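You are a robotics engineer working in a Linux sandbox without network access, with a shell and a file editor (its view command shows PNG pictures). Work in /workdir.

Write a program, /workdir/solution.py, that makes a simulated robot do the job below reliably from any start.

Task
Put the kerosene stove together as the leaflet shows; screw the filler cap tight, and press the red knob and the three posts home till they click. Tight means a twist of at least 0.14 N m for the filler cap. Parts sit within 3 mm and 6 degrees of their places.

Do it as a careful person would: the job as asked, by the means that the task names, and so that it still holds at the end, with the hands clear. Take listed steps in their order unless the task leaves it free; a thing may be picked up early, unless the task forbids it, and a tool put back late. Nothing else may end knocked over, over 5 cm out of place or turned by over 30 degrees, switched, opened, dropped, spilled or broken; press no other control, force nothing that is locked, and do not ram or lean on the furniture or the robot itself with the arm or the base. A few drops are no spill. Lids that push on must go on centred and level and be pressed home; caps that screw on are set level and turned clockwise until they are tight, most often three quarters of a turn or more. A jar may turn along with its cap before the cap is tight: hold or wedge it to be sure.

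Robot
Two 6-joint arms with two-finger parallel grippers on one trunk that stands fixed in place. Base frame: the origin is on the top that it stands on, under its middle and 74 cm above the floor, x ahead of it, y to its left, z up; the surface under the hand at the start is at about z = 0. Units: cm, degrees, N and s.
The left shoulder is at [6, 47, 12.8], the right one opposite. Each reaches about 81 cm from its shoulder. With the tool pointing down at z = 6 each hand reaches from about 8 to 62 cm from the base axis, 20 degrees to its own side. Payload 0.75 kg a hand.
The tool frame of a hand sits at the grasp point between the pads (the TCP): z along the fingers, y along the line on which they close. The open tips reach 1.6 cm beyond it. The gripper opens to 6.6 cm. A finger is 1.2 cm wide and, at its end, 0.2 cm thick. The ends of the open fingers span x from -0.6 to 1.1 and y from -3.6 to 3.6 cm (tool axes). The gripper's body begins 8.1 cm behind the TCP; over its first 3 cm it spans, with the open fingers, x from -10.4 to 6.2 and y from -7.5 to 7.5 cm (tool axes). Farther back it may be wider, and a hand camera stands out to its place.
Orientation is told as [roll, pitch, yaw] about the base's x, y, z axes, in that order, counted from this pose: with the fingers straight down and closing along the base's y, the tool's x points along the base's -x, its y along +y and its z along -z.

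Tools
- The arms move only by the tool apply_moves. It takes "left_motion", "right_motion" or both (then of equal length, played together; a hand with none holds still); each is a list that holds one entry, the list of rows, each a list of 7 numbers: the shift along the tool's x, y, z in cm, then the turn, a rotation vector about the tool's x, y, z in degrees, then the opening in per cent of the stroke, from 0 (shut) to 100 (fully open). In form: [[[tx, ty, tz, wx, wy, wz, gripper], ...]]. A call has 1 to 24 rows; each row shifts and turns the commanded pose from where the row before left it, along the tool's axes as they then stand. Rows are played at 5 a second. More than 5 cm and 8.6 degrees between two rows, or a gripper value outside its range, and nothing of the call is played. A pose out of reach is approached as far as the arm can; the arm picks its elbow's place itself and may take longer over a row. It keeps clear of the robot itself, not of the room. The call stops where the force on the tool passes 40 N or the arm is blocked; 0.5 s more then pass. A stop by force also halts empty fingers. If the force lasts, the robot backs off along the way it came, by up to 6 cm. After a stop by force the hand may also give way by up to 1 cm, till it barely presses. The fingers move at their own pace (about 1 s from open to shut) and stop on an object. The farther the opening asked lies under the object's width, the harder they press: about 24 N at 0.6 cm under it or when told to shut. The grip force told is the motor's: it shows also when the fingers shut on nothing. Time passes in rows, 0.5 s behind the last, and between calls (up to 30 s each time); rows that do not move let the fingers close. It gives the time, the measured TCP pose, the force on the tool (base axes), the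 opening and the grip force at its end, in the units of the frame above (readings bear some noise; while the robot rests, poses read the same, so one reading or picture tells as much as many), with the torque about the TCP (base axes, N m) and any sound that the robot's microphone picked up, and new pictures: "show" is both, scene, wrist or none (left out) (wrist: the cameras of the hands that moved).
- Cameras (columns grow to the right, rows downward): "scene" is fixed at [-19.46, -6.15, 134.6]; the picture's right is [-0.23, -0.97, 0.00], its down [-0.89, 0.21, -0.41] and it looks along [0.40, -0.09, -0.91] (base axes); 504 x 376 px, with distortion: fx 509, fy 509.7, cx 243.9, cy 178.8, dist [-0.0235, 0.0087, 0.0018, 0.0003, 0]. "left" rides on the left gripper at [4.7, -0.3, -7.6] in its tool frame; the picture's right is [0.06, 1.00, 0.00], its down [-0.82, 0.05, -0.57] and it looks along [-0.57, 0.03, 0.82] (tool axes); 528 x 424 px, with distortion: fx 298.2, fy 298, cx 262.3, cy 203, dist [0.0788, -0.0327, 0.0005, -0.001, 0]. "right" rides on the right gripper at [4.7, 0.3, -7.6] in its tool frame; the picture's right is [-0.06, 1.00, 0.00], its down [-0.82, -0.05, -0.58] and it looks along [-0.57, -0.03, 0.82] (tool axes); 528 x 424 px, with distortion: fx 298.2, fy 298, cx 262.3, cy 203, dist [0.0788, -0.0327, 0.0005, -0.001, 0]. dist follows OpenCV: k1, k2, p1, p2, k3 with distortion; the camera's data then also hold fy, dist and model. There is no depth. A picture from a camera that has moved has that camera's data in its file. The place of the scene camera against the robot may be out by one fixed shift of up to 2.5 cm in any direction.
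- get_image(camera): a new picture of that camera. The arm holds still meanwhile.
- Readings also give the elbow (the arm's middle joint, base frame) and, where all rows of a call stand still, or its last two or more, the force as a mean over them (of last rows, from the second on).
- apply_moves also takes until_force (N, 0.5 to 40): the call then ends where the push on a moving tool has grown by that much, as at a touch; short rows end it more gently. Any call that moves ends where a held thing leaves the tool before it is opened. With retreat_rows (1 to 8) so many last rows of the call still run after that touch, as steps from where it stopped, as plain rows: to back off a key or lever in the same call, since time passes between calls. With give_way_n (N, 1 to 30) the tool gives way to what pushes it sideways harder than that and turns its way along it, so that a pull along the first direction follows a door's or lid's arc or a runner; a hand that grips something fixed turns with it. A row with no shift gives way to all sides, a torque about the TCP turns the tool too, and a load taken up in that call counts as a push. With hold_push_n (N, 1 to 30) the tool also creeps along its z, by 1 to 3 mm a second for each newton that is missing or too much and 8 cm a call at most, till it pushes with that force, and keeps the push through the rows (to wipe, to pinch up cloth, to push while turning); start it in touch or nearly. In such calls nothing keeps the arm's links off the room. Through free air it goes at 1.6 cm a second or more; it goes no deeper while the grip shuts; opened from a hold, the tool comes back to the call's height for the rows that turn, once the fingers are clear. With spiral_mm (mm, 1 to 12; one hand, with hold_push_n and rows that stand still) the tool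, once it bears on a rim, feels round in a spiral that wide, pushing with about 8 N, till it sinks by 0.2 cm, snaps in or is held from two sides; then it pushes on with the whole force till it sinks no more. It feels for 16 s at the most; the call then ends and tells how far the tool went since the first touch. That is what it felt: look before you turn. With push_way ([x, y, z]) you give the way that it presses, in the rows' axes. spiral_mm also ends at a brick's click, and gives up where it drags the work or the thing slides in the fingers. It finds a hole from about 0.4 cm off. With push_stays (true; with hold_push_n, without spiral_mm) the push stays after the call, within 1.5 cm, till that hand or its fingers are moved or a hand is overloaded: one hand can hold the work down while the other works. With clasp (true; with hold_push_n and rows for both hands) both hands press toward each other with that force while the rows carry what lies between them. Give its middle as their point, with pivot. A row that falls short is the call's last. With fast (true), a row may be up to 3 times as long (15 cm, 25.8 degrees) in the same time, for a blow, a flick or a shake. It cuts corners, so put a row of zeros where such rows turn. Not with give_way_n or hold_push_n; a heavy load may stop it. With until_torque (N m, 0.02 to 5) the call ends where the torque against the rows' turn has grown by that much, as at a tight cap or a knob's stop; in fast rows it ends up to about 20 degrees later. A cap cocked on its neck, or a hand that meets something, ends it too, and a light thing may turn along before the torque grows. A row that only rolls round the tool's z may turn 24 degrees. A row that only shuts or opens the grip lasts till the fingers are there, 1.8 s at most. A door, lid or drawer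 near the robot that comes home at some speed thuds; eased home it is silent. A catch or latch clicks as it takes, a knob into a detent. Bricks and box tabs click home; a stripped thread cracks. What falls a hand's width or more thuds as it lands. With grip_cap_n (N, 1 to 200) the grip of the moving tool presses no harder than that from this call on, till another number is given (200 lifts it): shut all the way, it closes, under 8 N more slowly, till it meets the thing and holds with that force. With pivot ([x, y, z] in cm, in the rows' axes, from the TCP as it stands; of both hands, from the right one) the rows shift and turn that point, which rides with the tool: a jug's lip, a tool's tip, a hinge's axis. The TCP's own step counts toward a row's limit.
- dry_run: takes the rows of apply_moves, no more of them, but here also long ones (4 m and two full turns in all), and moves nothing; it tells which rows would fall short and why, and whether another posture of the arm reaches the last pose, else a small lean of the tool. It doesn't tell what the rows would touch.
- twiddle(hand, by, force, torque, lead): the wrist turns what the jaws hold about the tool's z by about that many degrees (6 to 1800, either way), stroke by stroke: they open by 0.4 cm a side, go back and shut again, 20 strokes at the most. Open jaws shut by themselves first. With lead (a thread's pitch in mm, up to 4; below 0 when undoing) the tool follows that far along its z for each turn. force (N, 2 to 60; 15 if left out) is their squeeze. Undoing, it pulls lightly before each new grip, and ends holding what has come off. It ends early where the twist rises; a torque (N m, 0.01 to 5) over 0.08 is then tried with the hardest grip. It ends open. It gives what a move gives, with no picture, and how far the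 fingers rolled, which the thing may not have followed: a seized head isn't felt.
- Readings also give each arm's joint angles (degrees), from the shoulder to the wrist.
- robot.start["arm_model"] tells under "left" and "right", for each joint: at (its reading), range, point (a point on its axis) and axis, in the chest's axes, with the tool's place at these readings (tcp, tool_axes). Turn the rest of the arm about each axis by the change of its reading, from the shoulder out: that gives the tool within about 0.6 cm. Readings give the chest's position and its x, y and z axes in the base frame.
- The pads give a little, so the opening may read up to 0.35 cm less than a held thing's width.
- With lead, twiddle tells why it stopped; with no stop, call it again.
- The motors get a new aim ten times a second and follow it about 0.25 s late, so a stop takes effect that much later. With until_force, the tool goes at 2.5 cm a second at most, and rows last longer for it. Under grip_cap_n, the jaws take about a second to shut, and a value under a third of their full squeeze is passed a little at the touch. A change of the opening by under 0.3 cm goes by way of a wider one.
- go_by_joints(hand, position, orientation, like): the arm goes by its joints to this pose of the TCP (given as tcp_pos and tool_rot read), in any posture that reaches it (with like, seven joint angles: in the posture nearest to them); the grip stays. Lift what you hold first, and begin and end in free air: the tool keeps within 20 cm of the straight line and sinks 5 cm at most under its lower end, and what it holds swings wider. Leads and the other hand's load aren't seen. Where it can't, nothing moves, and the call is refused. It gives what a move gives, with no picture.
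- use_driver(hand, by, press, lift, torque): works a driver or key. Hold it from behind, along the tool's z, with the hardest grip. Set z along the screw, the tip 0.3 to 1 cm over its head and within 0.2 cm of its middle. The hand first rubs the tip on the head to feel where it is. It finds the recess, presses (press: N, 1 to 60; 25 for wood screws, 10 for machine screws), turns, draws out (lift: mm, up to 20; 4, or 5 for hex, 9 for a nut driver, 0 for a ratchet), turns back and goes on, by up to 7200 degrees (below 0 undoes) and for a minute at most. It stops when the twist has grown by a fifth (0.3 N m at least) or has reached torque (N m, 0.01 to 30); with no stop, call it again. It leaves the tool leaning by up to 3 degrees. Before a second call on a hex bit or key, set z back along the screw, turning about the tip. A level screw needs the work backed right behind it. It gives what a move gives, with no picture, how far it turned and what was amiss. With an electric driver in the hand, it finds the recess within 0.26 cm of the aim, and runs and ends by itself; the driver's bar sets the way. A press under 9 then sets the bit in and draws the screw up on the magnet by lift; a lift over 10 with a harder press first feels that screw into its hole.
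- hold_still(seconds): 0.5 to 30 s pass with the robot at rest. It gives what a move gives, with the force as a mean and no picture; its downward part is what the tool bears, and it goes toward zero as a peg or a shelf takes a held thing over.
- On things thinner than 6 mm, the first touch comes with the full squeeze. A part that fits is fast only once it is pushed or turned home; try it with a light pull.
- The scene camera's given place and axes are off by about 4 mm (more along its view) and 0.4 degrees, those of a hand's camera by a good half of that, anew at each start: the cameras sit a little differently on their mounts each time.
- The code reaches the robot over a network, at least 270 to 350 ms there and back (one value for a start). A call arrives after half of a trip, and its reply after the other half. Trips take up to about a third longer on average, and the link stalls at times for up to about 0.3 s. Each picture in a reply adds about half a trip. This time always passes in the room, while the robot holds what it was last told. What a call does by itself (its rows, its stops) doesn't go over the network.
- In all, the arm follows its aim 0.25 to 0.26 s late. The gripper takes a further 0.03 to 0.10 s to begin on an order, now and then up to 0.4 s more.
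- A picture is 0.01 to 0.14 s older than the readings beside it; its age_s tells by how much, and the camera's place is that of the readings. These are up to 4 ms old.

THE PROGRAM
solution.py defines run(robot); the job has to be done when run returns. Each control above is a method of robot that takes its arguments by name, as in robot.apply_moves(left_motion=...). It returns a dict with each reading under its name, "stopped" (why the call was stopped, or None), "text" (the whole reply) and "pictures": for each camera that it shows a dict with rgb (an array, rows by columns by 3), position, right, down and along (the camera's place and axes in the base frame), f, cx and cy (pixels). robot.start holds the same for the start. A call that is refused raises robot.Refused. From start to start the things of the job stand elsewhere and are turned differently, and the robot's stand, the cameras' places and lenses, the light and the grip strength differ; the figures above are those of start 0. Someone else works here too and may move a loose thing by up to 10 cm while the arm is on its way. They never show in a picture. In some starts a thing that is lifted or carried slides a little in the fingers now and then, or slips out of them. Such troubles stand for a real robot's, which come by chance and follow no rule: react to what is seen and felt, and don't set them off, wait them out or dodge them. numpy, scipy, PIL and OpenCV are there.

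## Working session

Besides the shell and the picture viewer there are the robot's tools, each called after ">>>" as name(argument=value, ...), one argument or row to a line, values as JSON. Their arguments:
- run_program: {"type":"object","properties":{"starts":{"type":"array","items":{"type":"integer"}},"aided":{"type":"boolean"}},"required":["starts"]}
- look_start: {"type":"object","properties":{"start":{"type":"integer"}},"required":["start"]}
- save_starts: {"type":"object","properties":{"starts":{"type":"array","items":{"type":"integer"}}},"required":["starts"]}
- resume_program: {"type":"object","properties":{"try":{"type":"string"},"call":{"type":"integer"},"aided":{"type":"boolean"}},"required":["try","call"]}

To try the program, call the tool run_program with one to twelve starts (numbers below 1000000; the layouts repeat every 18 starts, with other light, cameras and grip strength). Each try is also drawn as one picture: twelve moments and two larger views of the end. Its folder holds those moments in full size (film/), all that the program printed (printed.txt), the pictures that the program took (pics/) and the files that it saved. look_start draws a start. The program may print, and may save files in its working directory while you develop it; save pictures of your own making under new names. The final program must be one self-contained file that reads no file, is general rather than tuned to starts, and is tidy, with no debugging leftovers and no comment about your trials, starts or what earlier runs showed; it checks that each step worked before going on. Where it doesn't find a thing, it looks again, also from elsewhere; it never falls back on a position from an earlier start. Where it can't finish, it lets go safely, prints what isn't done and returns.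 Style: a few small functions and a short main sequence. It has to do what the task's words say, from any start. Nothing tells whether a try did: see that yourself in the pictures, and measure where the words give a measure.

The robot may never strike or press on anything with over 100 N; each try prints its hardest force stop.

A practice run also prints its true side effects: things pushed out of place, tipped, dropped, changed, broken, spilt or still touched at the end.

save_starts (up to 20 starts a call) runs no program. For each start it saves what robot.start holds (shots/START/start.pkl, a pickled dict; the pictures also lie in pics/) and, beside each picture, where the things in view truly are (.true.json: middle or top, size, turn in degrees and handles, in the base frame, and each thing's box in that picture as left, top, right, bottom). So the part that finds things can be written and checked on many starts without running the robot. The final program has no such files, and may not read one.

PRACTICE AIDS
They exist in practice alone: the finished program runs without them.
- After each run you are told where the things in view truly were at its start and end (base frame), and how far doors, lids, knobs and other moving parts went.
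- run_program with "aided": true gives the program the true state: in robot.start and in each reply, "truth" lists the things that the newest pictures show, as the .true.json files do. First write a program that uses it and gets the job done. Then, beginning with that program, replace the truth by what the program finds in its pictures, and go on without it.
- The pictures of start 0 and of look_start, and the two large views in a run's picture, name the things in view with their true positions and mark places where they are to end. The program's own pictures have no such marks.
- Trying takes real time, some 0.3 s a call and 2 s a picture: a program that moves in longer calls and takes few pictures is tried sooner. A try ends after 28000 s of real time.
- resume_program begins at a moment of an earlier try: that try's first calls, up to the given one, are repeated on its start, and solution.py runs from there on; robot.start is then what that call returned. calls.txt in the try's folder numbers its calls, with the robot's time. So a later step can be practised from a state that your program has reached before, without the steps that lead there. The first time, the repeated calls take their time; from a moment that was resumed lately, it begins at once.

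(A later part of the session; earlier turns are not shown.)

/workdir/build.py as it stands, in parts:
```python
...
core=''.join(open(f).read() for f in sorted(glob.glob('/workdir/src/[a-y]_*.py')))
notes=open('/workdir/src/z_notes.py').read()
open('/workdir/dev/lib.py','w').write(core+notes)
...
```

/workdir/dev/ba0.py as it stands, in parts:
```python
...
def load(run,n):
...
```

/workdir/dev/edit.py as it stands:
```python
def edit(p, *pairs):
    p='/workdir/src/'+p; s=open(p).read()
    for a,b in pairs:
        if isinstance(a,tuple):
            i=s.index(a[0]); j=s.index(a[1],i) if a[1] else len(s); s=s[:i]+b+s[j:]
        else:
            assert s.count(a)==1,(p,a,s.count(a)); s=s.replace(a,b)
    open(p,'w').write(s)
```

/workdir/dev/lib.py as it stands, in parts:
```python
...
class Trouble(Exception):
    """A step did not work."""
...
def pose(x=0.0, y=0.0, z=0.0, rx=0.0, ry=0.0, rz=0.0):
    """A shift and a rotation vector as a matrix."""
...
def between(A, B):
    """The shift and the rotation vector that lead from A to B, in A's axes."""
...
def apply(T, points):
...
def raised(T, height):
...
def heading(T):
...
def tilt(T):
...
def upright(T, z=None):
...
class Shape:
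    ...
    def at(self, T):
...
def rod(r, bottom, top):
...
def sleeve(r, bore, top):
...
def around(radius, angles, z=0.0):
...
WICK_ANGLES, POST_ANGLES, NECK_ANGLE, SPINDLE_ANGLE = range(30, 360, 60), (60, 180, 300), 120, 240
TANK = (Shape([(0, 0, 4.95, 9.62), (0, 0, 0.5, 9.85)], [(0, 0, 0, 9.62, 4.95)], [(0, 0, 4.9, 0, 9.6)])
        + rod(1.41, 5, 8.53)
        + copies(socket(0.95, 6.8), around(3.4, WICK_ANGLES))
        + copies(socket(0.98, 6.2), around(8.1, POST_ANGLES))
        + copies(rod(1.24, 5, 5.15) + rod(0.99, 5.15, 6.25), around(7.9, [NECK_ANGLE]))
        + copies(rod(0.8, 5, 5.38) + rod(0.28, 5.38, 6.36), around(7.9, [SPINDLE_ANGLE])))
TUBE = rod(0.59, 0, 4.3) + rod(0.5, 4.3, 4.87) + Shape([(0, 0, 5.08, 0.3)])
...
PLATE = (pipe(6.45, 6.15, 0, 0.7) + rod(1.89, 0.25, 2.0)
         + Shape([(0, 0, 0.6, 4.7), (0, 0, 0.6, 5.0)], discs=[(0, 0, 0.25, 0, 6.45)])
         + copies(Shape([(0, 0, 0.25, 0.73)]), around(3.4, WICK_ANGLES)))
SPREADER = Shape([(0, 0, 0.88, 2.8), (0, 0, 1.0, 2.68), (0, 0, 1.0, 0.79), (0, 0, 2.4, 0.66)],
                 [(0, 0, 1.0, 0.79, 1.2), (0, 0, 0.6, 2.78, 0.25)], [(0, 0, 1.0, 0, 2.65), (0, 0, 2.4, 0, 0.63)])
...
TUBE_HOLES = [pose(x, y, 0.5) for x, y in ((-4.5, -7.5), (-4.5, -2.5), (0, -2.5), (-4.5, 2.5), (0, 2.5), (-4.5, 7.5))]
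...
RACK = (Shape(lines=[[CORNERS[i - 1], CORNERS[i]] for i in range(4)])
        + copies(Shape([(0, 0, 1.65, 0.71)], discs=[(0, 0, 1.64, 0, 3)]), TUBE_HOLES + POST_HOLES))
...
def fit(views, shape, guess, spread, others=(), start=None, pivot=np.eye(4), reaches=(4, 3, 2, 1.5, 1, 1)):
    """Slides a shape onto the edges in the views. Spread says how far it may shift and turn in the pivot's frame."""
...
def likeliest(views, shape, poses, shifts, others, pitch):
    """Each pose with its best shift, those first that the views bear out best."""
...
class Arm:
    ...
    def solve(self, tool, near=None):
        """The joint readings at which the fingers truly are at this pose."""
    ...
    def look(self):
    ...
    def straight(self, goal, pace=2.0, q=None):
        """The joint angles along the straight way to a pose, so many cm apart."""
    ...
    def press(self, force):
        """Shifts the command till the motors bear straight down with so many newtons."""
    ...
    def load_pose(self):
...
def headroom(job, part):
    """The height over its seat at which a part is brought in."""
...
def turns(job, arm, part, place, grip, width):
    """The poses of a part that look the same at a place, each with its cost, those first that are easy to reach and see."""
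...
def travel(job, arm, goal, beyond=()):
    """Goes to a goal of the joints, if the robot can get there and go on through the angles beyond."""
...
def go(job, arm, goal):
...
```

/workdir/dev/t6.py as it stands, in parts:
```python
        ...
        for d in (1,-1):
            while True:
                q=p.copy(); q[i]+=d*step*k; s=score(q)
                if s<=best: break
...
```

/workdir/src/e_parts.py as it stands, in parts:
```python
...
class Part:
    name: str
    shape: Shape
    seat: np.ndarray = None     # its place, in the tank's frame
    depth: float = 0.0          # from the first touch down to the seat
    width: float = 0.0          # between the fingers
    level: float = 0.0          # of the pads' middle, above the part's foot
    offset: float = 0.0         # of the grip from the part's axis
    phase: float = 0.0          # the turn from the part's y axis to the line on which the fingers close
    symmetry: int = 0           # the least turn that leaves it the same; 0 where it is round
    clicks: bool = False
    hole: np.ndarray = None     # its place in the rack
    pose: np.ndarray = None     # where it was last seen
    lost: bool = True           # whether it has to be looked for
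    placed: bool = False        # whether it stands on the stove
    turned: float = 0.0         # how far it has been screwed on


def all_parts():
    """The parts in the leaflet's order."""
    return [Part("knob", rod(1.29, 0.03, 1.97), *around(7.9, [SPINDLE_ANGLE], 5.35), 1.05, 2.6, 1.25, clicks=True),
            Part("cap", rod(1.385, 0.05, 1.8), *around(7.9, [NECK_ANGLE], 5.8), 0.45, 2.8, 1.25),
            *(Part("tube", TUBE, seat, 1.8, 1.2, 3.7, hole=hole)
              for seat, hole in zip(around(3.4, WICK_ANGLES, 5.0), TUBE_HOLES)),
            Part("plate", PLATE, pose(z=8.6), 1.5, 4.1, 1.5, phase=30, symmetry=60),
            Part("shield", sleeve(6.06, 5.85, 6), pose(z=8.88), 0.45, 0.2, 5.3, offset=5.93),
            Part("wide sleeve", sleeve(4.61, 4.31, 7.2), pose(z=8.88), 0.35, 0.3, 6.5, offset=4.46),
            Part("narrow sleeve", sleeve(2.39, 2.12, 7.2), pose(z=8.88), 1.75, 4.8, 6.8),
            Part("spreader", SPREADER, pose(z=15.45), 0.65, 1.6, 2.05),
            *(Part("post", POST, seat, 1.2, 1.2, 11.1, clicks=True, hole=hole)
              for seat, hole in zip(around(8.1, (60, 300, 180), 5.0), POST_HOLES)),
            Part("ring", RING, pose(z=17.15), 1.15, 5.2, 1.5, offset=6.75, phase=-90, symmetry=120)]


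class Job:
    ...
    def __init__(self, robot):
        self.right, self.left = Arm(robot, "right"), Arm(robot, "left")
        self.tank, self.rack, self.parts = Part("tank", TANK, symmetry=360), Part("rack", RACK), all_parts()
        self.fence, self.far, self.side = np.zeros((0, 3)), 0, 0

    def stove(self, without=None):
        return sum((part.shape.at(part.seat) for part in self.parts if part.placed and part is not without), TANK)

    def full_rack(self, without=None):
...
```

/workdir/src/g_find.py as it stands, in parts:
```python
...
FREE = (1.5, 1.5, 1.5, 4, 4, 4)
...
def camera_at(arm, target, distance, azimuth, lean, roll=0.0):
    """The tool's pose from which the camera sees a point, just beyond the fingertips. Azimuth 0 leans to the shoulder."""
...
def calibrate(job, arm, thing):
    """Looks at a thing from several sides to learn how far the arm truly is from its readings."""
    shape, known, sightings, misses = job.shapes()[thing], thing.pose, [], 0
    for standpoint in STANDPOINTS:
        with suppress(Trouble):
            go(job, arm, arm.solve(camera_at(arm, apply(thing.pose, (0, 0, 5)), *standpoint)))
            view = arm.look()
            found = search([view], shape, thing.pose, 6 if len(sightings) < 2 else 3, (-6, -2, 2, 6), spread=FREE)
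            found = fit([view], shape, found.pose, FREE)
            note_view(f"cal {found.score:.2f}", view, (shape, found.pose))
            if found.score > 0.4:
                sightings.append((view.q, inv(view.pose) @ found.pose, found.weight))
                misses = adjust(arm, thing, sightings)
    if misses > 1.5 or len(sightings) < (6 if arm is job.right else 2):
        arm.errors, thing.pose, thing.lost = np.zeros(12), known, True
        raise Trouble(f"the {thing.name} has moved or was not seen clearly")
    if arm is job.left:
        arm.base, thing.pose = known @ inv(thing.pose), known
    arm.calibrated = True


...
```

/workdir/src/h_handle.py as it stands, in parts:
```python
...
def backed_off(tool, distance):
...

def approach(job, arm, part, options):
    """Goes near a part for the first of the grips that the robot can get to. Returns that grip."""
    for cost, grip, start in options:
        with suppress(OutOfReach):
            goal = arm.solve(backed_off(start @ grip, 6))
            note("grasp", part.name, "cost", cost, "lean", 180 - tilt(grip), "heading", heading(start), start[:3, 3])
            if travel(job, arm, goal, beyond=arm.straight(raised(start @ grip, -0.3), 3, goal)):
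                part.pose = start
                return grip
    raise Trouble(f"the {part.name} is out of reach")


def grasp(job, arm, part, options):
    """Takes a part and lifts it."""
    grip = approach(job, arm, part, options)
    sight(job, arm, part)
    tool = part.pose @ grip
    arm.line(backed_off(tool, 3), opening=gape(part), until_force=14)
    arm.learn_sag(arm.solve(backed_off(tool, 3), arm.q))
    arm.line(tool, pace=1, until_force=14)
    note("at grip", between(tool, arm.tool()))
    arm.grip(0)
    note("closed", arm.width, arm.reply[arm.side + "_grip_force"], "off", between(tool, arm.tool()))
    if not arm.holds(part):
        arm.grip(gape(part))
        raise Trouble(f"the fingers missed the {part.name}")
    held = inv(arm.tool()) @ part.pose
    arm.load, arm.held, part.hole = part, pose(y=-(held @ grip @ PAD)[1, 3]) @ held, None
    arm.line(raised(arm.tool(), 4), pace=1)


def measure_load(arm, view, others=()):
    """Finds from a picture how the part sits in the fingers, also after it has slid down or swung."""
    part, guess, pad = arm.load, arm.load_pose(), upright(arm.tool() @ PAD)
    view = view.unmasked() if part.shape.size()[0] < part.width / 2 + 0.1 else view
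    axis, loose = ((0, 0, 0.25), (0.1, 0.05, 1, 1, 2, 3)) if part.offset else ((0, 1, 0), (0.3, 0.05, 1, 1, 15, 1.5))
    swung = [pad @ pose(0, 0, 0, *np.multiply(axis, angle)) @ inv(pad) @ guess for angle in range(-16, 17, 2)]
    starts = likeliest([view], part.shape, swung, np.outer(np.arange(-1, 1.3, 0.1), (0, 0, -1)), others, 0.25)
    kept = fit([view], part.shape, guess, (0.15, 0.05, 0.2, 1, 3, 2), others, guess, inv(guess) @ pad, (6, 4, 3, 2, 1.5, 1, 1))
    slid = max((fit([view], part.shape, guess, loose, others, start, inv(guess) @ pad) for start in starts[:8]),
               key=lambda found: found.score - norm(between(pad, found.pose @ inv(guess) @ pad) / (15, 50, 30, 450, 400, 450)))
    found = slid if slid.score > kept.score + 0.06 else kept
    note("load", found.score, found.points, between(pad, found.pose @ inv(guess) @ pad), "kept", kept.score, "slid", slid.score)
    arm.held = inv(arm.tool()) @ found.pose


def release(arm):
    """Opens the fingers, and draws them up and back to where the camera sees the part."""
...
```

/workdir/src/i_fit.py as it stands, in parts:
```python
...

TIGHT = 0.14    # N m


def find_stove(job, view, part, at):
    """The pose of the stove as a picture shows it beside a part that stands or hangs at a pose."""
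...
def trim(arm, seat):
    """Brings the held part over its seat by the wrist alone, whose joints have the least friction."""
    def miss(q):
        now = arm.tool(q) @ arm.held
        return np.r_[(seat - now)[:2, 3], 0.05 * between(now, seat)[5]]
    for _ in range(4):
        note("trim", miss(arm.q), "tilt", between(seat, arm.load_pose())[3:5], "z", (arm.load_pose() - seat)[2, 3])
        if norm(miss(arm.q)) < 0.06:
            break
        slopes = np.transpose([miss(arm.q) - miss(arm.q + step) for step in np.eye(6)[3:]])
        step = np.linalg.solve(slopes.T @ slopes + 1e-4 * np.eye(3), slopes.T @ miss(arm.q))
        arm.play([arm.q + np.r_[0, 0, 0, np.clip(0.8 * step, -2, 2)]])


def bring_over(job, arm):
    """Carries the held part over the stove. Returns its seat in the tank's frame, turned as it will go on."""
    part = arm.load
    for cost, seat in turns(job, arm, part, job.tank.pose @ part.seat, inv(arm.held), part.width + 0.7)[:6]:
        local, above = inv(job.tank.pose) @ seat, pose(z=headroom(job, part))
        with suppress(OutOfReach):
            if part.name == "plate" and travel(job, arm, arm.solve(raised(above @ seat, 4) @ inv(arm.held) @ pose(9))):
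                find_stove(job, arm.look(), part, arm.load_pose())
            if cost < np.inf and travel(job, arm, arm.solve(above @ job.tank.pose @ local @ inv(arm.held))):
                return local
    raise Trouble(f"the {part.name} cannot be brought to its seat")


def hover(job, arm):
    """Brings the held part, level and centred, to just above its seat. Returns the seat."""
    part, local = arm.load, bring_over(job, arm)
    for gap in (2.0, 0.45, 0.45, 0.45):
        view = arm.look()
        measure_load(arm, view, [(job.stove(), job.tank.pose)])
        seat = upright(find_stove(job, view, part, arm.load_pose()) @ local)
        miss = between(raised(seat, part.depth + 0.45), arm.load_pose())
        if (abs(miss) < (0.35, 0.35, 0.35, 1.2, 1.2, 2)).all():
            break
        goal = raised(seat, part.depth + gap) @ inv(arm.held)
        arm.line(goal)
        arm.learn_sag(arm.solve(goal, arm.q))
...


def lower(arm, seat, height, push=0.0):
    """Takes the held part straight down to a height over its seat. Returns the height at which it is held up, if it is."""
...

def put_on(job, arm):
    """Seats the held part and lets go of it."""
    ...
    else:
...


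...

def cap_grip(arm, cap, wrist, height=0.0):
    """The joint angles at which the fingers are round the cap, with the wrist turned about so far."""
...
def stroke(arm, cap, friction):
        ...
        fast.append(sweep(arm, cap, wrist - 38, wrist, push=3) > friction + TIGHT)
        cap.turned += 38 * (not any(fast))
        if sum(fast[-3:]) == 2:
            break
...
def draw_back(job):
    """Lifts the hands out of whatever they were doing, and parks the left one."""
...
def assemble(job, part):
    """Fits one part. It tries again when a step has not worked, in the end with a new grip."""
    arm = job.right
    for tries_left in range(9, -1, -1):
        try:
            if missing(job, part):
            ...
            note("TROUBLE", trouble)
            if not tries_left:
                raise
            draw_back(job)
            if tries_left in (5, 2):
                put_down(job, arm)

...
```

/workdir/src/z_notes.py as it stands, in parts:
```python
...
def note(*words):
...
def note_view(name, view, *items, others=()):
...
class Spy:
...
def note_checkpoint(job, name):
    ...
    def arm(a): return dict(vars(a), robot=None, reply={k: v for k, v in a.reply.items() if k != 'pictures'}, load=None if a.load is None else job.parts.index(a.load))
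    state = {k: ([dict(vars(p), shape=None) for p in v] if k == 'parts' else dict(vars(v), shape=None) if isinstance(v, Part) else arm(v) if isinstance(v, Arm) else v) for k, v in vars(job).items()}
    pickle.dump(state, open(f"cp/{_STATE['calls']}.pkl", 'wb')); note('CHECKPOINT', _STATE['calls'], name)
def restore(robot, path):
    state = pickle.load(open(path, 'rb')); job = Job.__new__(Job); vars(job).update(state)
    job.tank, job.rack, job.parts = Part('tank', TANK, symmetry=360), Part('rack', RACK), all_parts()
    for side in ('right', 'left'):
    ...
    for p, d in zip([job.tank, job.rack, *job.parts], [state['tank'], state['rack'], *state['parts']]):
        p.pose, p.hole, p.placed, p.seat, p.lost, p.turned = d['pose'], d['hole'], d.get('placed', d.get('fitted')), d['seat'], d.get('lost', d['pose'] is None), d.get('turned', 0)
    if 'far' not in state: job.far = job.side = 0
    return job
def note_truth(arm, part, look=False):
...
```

```bash
cd /workdir && cp -r src src_015 && python3 - <<'E'
import sys; sys.path.insert(0,'dev')
from edit import edit
edit('e_parts.py',
 ('''    hole: np.ndarray = None     # its place in the rack
''','''    bearer: "Part" = None       # what it lies on, where it lies loosely
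    hole: np.ndarray = None     # its place in the rack
'''),
 ('''    turned: float = 0.0         # how far it has been screwed on
''','''    shift: tuple = (0, 0)       # of a loose part from the tank's axis
    turned: float = 0.0         # how far it has been screwed on
    failures: int = 0

    def rest(self):
        """Where it stands on the stove, in the tank's frame."""
        return pose(*self.shift) @ self.seat
'''),
 (('def all_parts','            *(Part("post"'),'''def all_parts(tank):
    """The parts in the leaflet's order."""
    plate = Part("plate", PLATE, pose(z=8.6), 1.5, 4.1, 1.5, phase=30, symmetry=60, bearer=tank)
    narrow = Part("narrow sleeve", sleeve(2.39, 2.12, 7.2), pose(z=8.88), 1.75, 4.8, 6.8, bearer=plate)
    return [Part("knob", rod(1.29, 0.03, 1.97), *around(7.9, [SPINDLE_ANGLE], 5.35), 1.05, 2.6, 1.25, clicks=True),
            Part("cap", rod(1.385, 0.05, 1.8), *around(7.9, [NECK_ANGLE], 5.8), 0.45, 2.8, 1.25),
            *(Part("tube", TUBE, seat, 1.8, 1.2, 3.7, hole=hole)
              for seat, hole in zip(around(3.4, WICK_ANGLES, 5.0), TUBE_HOLES)),
            plate,
            Part("shield", sleeve(6.06, 5.85, 6), pose(z=8.88), 0.45, 0.2, 5.3, offset=5.93, bearer=plate),
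            Part("wide sleeve", sleeve(4.61, 4.31, 7.2), pose(z=8.88), 0.35, 0.3, 6.5, offset=4.46, bearer=plate),
            narrow,
            Part("spreader", SPREADER, pose(z=15.45), 0.65, 1.6, 2.05, bearer=narrow),
'''),
 ('''        self.tank, self.rack, self.parts = Part("tank", TANK, symmetry=360), Part("rack", RACK), all_parts()
''','''        self.tank, self.rack = Part("tank", TANK, symmetry=360), Part("rack", RACK)
        self.parts = all_parts(self.tank)
'''),
 ('''    def stove(self, without=None):
        return sum((part.shape.at(part.seat) for part in self.parts if part.placed and part is not without), TANK)
''','''    def stove(self, *without):
        return sum((part.shape.at(part.rest()) for part in self.parts if part.placed and part not in without), TANK)
'''))
edit('z_notes.py',
 ("job.tank, job.rack, job.parts = Part('tank', TANK, symmetry=360), Part('rack', RACK), all_parts()","job.tank, job.rack = Part('tank', TANK, symmetry=360), Part('rack', RACK); job.parts = all_parts(job.tank)"),
 ("d.get('turned', 0)\n","d.get('turned', 0); p.shift = d.get('shift', (0, 0))\n"),
 ("[dict(vars(p), shape=None) for p in v]","[dict(vars(p), shape=None, bearer=None) for p in v]"))
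edit('g_find.py',
 ('''            found = fit([view], shape, found.pose, FREE)
''','''            found = fit([view], shape, found.pose, FREE, reaches=(10, 8, 6, 4, 3, 2, 1.5, 1, 1))
'''))
edit('h_handle.py',
 (('def approach','def grasp'),'''def approach(job, arm, part, options):
    """Goes near a part for the first grip that leaves the robot room, passing over some after failures. Returns that grip."""
    first = 2 * max(part.failures - 1, 0)
    for _, grip, start in options[first:] + options[:first]:
        with suppress(OutOfReach):
            goal, inward = arm.solve(backed_off(start @ grip, 6)), arm.points[0, :2] - start[:2, 3]
            note("grasp", part.name, "cost", _, "lean", 180 - tilt(grip), "heading", heading(start), start[:3, 3])
            if travel(job, arm, goal, beyond=arm.straight(pose(*inward / norm(inward), -0.3) @ start @ grip, 3, goal)):
                part.pose = start
                return grip
    raise Trouble(f"the {part.name} is out of reach")


'''),
 ('''    starts = likeliest([view], part.shape, swung, np.outer(np.arange(-1, 1.3, 0.1), (0, 0, -1)), others, 0.25)
''','''    slides = np.outer(np.arange(-1, 3 if part.name == "post" else 1.3, 0.1), (0, 0, -1))
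    starts = likeliest([view], part.shape, swung, slides, others, 0.25)
'''))
edit('i_fit.py',
 ('''TIGHT = 0.14    # N m
''','''TIGHT = 0.14    # N m
PITCH = 0.18    # of the cap's thread
'''),
 ('''    for _ in range(4):
        note("trim"''','''    for _ in range(6):
        note("trim"'''),
 ('''        seat = upright(find_stove(job, view, part, arm.load_pose()) @ local)
''','''        seat = upright(find_stove(job, view, part, arm.load_pose()) @ local)
'''),
 ('''    """Brings the held part, level and centred, to just above its seat. Returns the seat."""
    part, local = arm.load, bring_over(job, arm)
''','''    """Brings the held part, level and centred, to just above its seat. Returns the seat."""
    part = arm.load
    local = pose(*(part.bearer or job.tank).shift) @ bring_over(job, arm)
'''),
 (('def put_on','def cap_grip'),'''def press_home(arm, seat):
    arm.heard = ""
    lower(arm, seat, 0, push=4)
    for force in range(8, 21, 3):
        if "snap" not in arm.heard:
            arm.press(force)
    if "snap" not in arm.heard:
        raise Trouble(f"the {arm.load.name} has not clicked")


def lay_loosely(job, arm, seat):
    """Centres a part on the tank's axis without bearing down on it, which would shift those below."""
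    trim(arm, seat)
    if lower(arm, seat, 0.15) > 0.33:
        raise Trouble(f"the {arm.load.name} has not gone home")
    seat = pose(*-job.tank.pose[:2, :2] @ arm.load.bearer.shift) @ seat
    trim(arm, seat)
    return seat


def put_on(job, arm):
    """Seats the held part and lets go of it."""
    part = arm.load
    seat = hover(job, arm)
    if part.depth > 0.8 and lower(arm, seat, part.depth - 0.55) > part.depth - 0.35:
        raise Trouble(f"the {part.name} has caught on a rim")
    if part.clicks:
        press_home(arm, seat)
    elif part.bearer:
        seat = lay_loosely(job, arm, seat)
    else:
        if part.depth > 0.8:
            lower(arm, seat, 0.3)
            trim(arm, seat)
        if lower(arm, seat, -0.1, push=1) > 0.33:
            raise Trouble(f"the {part.name} has not gone home")
    part.seat, part.placed = inv(job.tank.pose) @ upright(seat, part.seat[2, 3]), True
    release(arm)


def measure_burner(job, view, stove):
    """Measures how far the loose parts lie from the tank's axis. Returns the pose of the tank itself."""
    loose = [part for part in job.parts if part.placed and part.bearer]
    covers = [(part.shape, stove @ part.rest()) for part in loose]
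    tank = fit([view], job.stove(*loose), stove, (0.3, 0.3, 0.2, 0.5, 0.5, 2), covers).pose
    for part in loose:
        found = fit([view], part.shape, stove @ part.rest(), (0.15, 0.15, 0.05, 0.2, 0.2, 0.5), [(job.stove(part), tank)])
        note("   burner", part.name, found.score, found.points, between(tank @ pose(z=part.seat[2, 3]), found.pose)[:5])
        part.shift = (inv(tank) @ found.pose)[:2, 3]
    job.tank.pose = upright(tank, 0)
    note("   tank", tank[:3, 3], heading(tank), tilt(tank))
    return tank


def is_seated(job, view, part):
    """Measures a part that should stand in its seat."""
    stove = find_stove(job, view, part, job.tank.pose @ part.seat)
    if part.bearer:
        stove = measure_burner(job, view, stove)
    seat = stove @ part.seat
    found = fit([view], part.shape, seat, (0.15, 0.15, 0.3, 2, 2, 2), [(job.stove(part), stove)], reaches=(8, 6, 4, 3, 2, 1, 1))
    miss = between(seat, found.pose)
    note("check", found.score, found.points, miss)
    note_view(f"check {found.score:.2f}", view, (part.shape, found.pose), (job.stove(part), stove))
    part.pose, part.lost = found.pose, found.score < 0.3
    return not part.lost and norm(miss[:2]) < 0.25 and miss[2] < 0.35 and norm(miss[3:5]) < 3


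def check(job, arm, part):
    """Looks whether a part stands in its seat, from other sides too if it doesn't seem to."""
    for azimuth in (0, -45, 45):
        target = (job.tank.pose @ pose(z=9), 26) if part.bearer else (job.tank.pose @ part.seat @ pose(z=part.level), 18)
        if azimuth or part.bearer:
            with suppress(Trouble):
                go(job, arm, arm.solve(camera_at(arm, target[0][:3, 3], target[1], azimuth, 10)))
        if is_seated(job, arm.look(), part):
            note_truth(arm, part)
            return
    note_truth(arm, part)
    part.placed = False
    raise Trouble(f"the {part.name} does not sit in its place")


'''),
 ('''        cap.turned += 38 * (not any(fast))
''','''        if not any(fast):
            cap.turned += 38
            cap.pose = raised(cap.pose, -PITCH * 38 / 360)
'''),
 ('''    for tries_left in range(9, -1, -1):
''','''    while True:
'''),
 ('''            if not tries_left:
                raise
            draw_back(job)
            if tries_left in (5, 2):
''','''            part.failures += 1
            if part.failures == 10:
                raise
            draw_back(job)
            if part.failures in (5, 8):
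'''))
E
cat > dev/x5.py <<'E'

def run(robot):
    import glob
    here = os.path.basename(os.getcwd()); start = here.split('start')[1]
    src = glob.glob(f'/workdir/runs/015_start{start}')[0]
    call = [int(l.split()[3]) for l in open(src + '/log.txt') if 'CHECKPOINT' in l and l.split()[4] == 'plate'][0]
    job = restore(robot, f'{src}/cp/{call}.pkl'); arm = job.right
    for part in job.parts[8:13]:
        note_checkpoint(job, part.name)
        assemble(job, part)
        for azimuth, lean, distance in ((-45, 10, 26), (45, 10, 26), (0, -10, 28)):
            with suppress(Trouble):
                go(job, arm, arm.solve(camera_at(arm, apply(job.tank.pose, (0, 0, 9)), distance, azimuth, lean)))
                note('EXTRA', azimuth, lean)
                is_seated(job, arm.look(), part)
        note('TRUE', [(t['name'], *t['centre'][:2], t['foot_top_z'][0], t['tilt']) for t in arm.reply.get('truth', []) if 'tube' not in t['name'] and norm(np.subtract(t['centre'][:2], job.tank.pose[:2, 3])) < 2])
    note_checkpoint(job, 'post')
E
python3 build.py dev/x5.py; grep CHECKPOINT runs/015_start{57,59,60,63,64,68,73}/log.txt | grep plate
```

```text
runs/015_start57/log.txt:[362 722] CHECKPOINT 362 plate
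runs/015_start59/log.txt:[371 720] CHECKPOINT 371 plate
runs/015_start60/log.txt:[310 618] CHECKPOINT 310 plate
runs/015_start63/log.txt:[326 633] CHECKPOINT 326 plate
runs/015_start64/log.txt:[353 686] CHECKPOINT 353 plate
runs/015_start68/log.txt:[380 743] CHECKPOINT 380 plate
runs/015_start73/log.txt:[316 646] CHECKPOINT 316 plate
```

```bash
cd /workdir && python3 - <<'E'
import sys; sys.path.insert(0,'dev')
from edit import edit
edit('i_fit.py',
 (('def bring_over','    for gap in (2.0'),'''def bring_over(job, arm):
    """Carries the held part over the stove, and turns its seat to suit. The plate would hide the tubes, so it stops short first."""
    part = arm.load
    for cost, seat in turns(job, arm, part, job.tank.pose @ part.seat, inv(arm.held), part.width + 0.7)[:6]:
        part.seat, above = inv(job.tank.pose) @ seat, pose(z=headroom(job, part))
        with suppress(OutOfReach):
            if part.name == "plate" and travel(job, arm, arm.solve(raised(above @ seat, 4) @ inv(arm.held) @ pose(9))):
                find_stove(job, arm.look(), part, arm.load_pose())
            if cost < np.inf and travel(job, arm, arm.solve(above @ job.tank.pose @ part.seat @ inv(arm.held))):
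                return
    raise Trouble(f"the {part.name} cannot be brought to its seat")


def hover(job, arm):
    """Brings the held part, level and centred, to just above its seat. Returns the seat."""
    part = arm.load
    bring_over(job, arm)
    part.shift = (part.bearer or part).shift
'''),
 ('''@ local)
''','''@ part.rest())
'''),
 ('''    seat = pose(*-job.tank.pose[:2, :2] @ arm.load.bearer.shift) @ seat
    trim(arm, seat)
    return seat
''','''    trim(arm, seat @ inv(arm.load.rest()) @ arm.load.seat)
'''),
 ('def lay_loosely(job, arm, seat):','def lay_loosely(arm, seat):'),
 ('        seat = lay_loosely(job, arm, seat)','        lay_loosely(arm, seat)'),
 ('''    part.seat, part.placed = inv(job.tank.pose) @ upright(seat, part.seat[2, 3]), True
''','''    part.placed = True
'''))
E
cat > dev/x5.py <<'E'

_assemble = assemble
def assemble(job, part):
    _assemble(job, part); arm = job.right
    if part.bearer:
        keep = job.tank.pose, [p.shift for p in job.parts]
        for azimuth, lean, distance in ((-45, 10, 26), (45, 10, 26)):
            with suppress(Trouble):
                go(job, arm, arm.solve(camera_at(arm, apply(job.tank.pose, (0, 0, 9)), distance, azimuth, lean)))
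                note('EXTRA', azimuth, lean)
                is_seated(job, arm.look(), part)
            job.tank.pose, job.tank.lost = keep[0], False
            for p, s in zip(job.parts, keep[1]): p.shift = s
        note('TRUE', [(t['name'], *t['centre'][:2], t['foot_top_z'][0], t['tilt']) for t in arm.reply.get('truth', []) if 'tube' not in t['name'] and norm(np.subtract(t['centre'][:2], job.tank.pose[:2, 3])) < 2])
E
python3 build.py dev/x5.py; sed -n 1,135p src/i_fit.py; python3 -c "import solution"
```

```text
# ---------------------------------------------------------------- fitting

TIGHT = 0.14    # N m
PITCH = 0.18    # of the cap's thread


def find_stove(job, view, part, at):
    """The pose of the stove as a picture shows it beside a part that stands or hangs at a pose."""
    stove, others, spread = job.stove(part), [(part.shape, at)], (0.2, 0.2, 0.08, 0.15, 0.15, 0.7)
    found = fit([view], stove, job.tank.pose, spread, others)
    if found.points < 80:
        return job.tank.pose
    moved = search([view], stove, job.tank.pose, 2, (0,) if found.score > 0.4 else (-6, -3, 0, 3, 6), others, spread)
    found = moved if moved.score > 1.15 * found.score else found
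    note("stove", found.score, found.points, between(job.tank.pose, found.pose))
    note_view(f"{part.name} {found.score:.2f} {found.points}", view, (part.shape, at), (stove, found.pose))
    job.tank.lost = found.score < 0.3
    if job.tank.lost:
        raise Trouble("the stove is not where it was")
    job.tank.pose = upright(found.pose, 0)
    return found.pose


def trim(arm, seat):
    """Brings the held part over its seat by the wrist alone, whose joints have the least friction."""
    def miss(q):
        now = arm.tool(q) @ arm.held
        return np.r_[(seat - now)[:2, 3], 0.05 * between(now, seat)[5]]
    for _ in range(6):
        note("trim", miss(arm.q), "tilt", between(seat, arm.load_pose())[3:5], "z", (arm.load_pose() - seat)[2, 3])
        if norm(miss(arm.q)) < 0.06:
            break
        slopes = np.transpose([miss(arm.q) - miss(arm.q + step) for step in np.eye(6)[3:]])
        step = np.linalg.solve(slopes.T @ slopes + 1e-4 * np.eye(3), slopes.T @ miss(arm.q))
        arm.play([arm.q + np.r_[0, 0, 0, np.clip(0.8 * step, -2, 2)]])


def bring_over(job, arm):
    """Carries the held part over the stove, and turns its seat to suit. The plate would hide the tubes, so it stops short first."""
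    part = arm.load
    for cost, seat in turns(job, arm, part, job.tank.pose @ part.seat, inv(arm.held), part.width + 0.7)[:6]:
        part.seat, above = inv(job.tank.pose) @ seat, pose(z=headroom(job, part))
        with suppress(OutOfReach):
            if part.name == "plate" and travel(job, arm, arm.solve(raised(above @ seat, 4) @ inv(arm.held) @ pose(9))):
                find_stove(job, arm.look(), part, arm.load_pose())
            if cost < np.inf and travel(job, arm, arm.solve(above @ job.tank.pose @ part.seat @ inv(arm.held))):
                return
    raise Trouble(f"the {part.name} cannot be brought to its seat")


def hover(job, arm):
    """Brings the held part, level and centred, to just above its seat. Returns the seat."""
    part = arm.load
    bring_over(job, arm)
    part.shift = (part.bearer or part).shift
    for gap in (2.0, 0.45, 0.45, 0.45):
        view = arm.look()
        measure_load(arm, view, [(job.stove(), job.tank.pose)])
        seat = upright(find_stove(job, view, part, arm.load_pose()) @ part.rest())
        miss = between(raised(seat, part.depth + 0.45), arm.load_pose())
        if (abs(miss) < (0.35, 0.35, 0.35, 1.2, 1.2, 2)).all():
            break
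        goal = raised(seat, part.depth + gap) @ inv(arm.held)
        arm.line(goal)
        arm.learn_sag(arm.solve(goal, arm.q))
    trim(arm, seat)
    return seat


def lower(arm, seat, height, push=0.0):
    """Takes the held part straight down to a height over its seat. Returns the height at which it is held up, if it is."""
    arm.line(pose(*(raised(seat, height) - arm.load_pose())[:3, 3]) @ arm.tool(), pace=0.4, push=push)
    note("lower", height, push, "rel", between(seat, arm.load_pose()), "F", arm.reply["right_force"], "w", arm.width)
    reached = (arm.load_pose() - seat)[2, 3]
    return reached if arm.reply[arm.side + "_force"][2] > 4.5 or reached > height + 0.35 else -np.inf


def press_home(arm, seat):
    arm.heard = ""
    lower(arm, seat, 0, push=4)
    for force in range(8, 21, 3):
        if "snap" not in arm.heard:
            arm.press(force)
    if "snap" not in arm.heard:
        raise Trouble(f"the {arm.load.name} has not clicked")


def lay_loosely(arm, seat):
    """Centres a part on the tank's axis without bearing down on it, which would shift those below."""
    trim(arm, seat)
    if lower(arm, seat, 0.15) > 0.33:
        raise Trouble(f"the {arm.load.name} has not gone home")
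    trim(arm, seat @ inv(arm.load.rest()) @ arm.load.seat)


def put_on(job, arm):
    """Seats the held part and lets go of it."""
    part = arm.load
    seat = hover(job, arm)
    if part.depth > 0.8 and lower(arm, seat, part.depth - 0.55) > part.depth - 0.35:
        raise Trouble(f"the {part.name} has caught on a rim")
    if part.clicks:
        press_home(arm, seat)
    elif part.bearer:
        lay_loosely(arm, seat)
    else:
        if part.depth > 0.8:
            lower(arm, seat, 0.3)
            trim(arm, seat)
        if lower(arm, seat, -0.1, push=1) > 0.33:
            raise Trouble(f"the {part.name} has not gone home")
    part.placed = True
    release(arm)


def measure_burner(job, view, stove):
    """Measures how far the loose parts lie from the tank's axis. Returns the pose of the tank itself."""
    loose = [part for part in job.parts if part.placed and part.bearer]
    covers = [(part.shape, stove @ part.rest()) for part in loose]
    tank = fit([view], job.stove(*loose), stove, (0.3, 0.3, 0.2, 0.5, 0.5, 2), covers).pose
    for part in loose:
        found = fit([view], part.shape, stove @ part.rest(), (0.15, 0.15, 0.05, 0.2, 0.2, 0.5), [(job.stove(part), tank)])
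        note("   burner", part.name, found.score, found.points, between(tank @ pose(z=part.seat[2, 3]), found.pose)[:5])
        part.shift = (inv(tank) @ found.pose)[:2, 3]
    job.tank.pose = upright(tank, 0)
    note("   tank", tank[:3, 3], heading(tank), tilt(tank))
    return tank


def is_seated(job, view, part):
    """Measures a part that should stand in its seat."""
    stove = find_stove(job, view, part, job.tank.pose @ part.seat)
    if part.bearer:
        stove = measure_burner(job, view, stove)
    seat = stove @ part.seat
```

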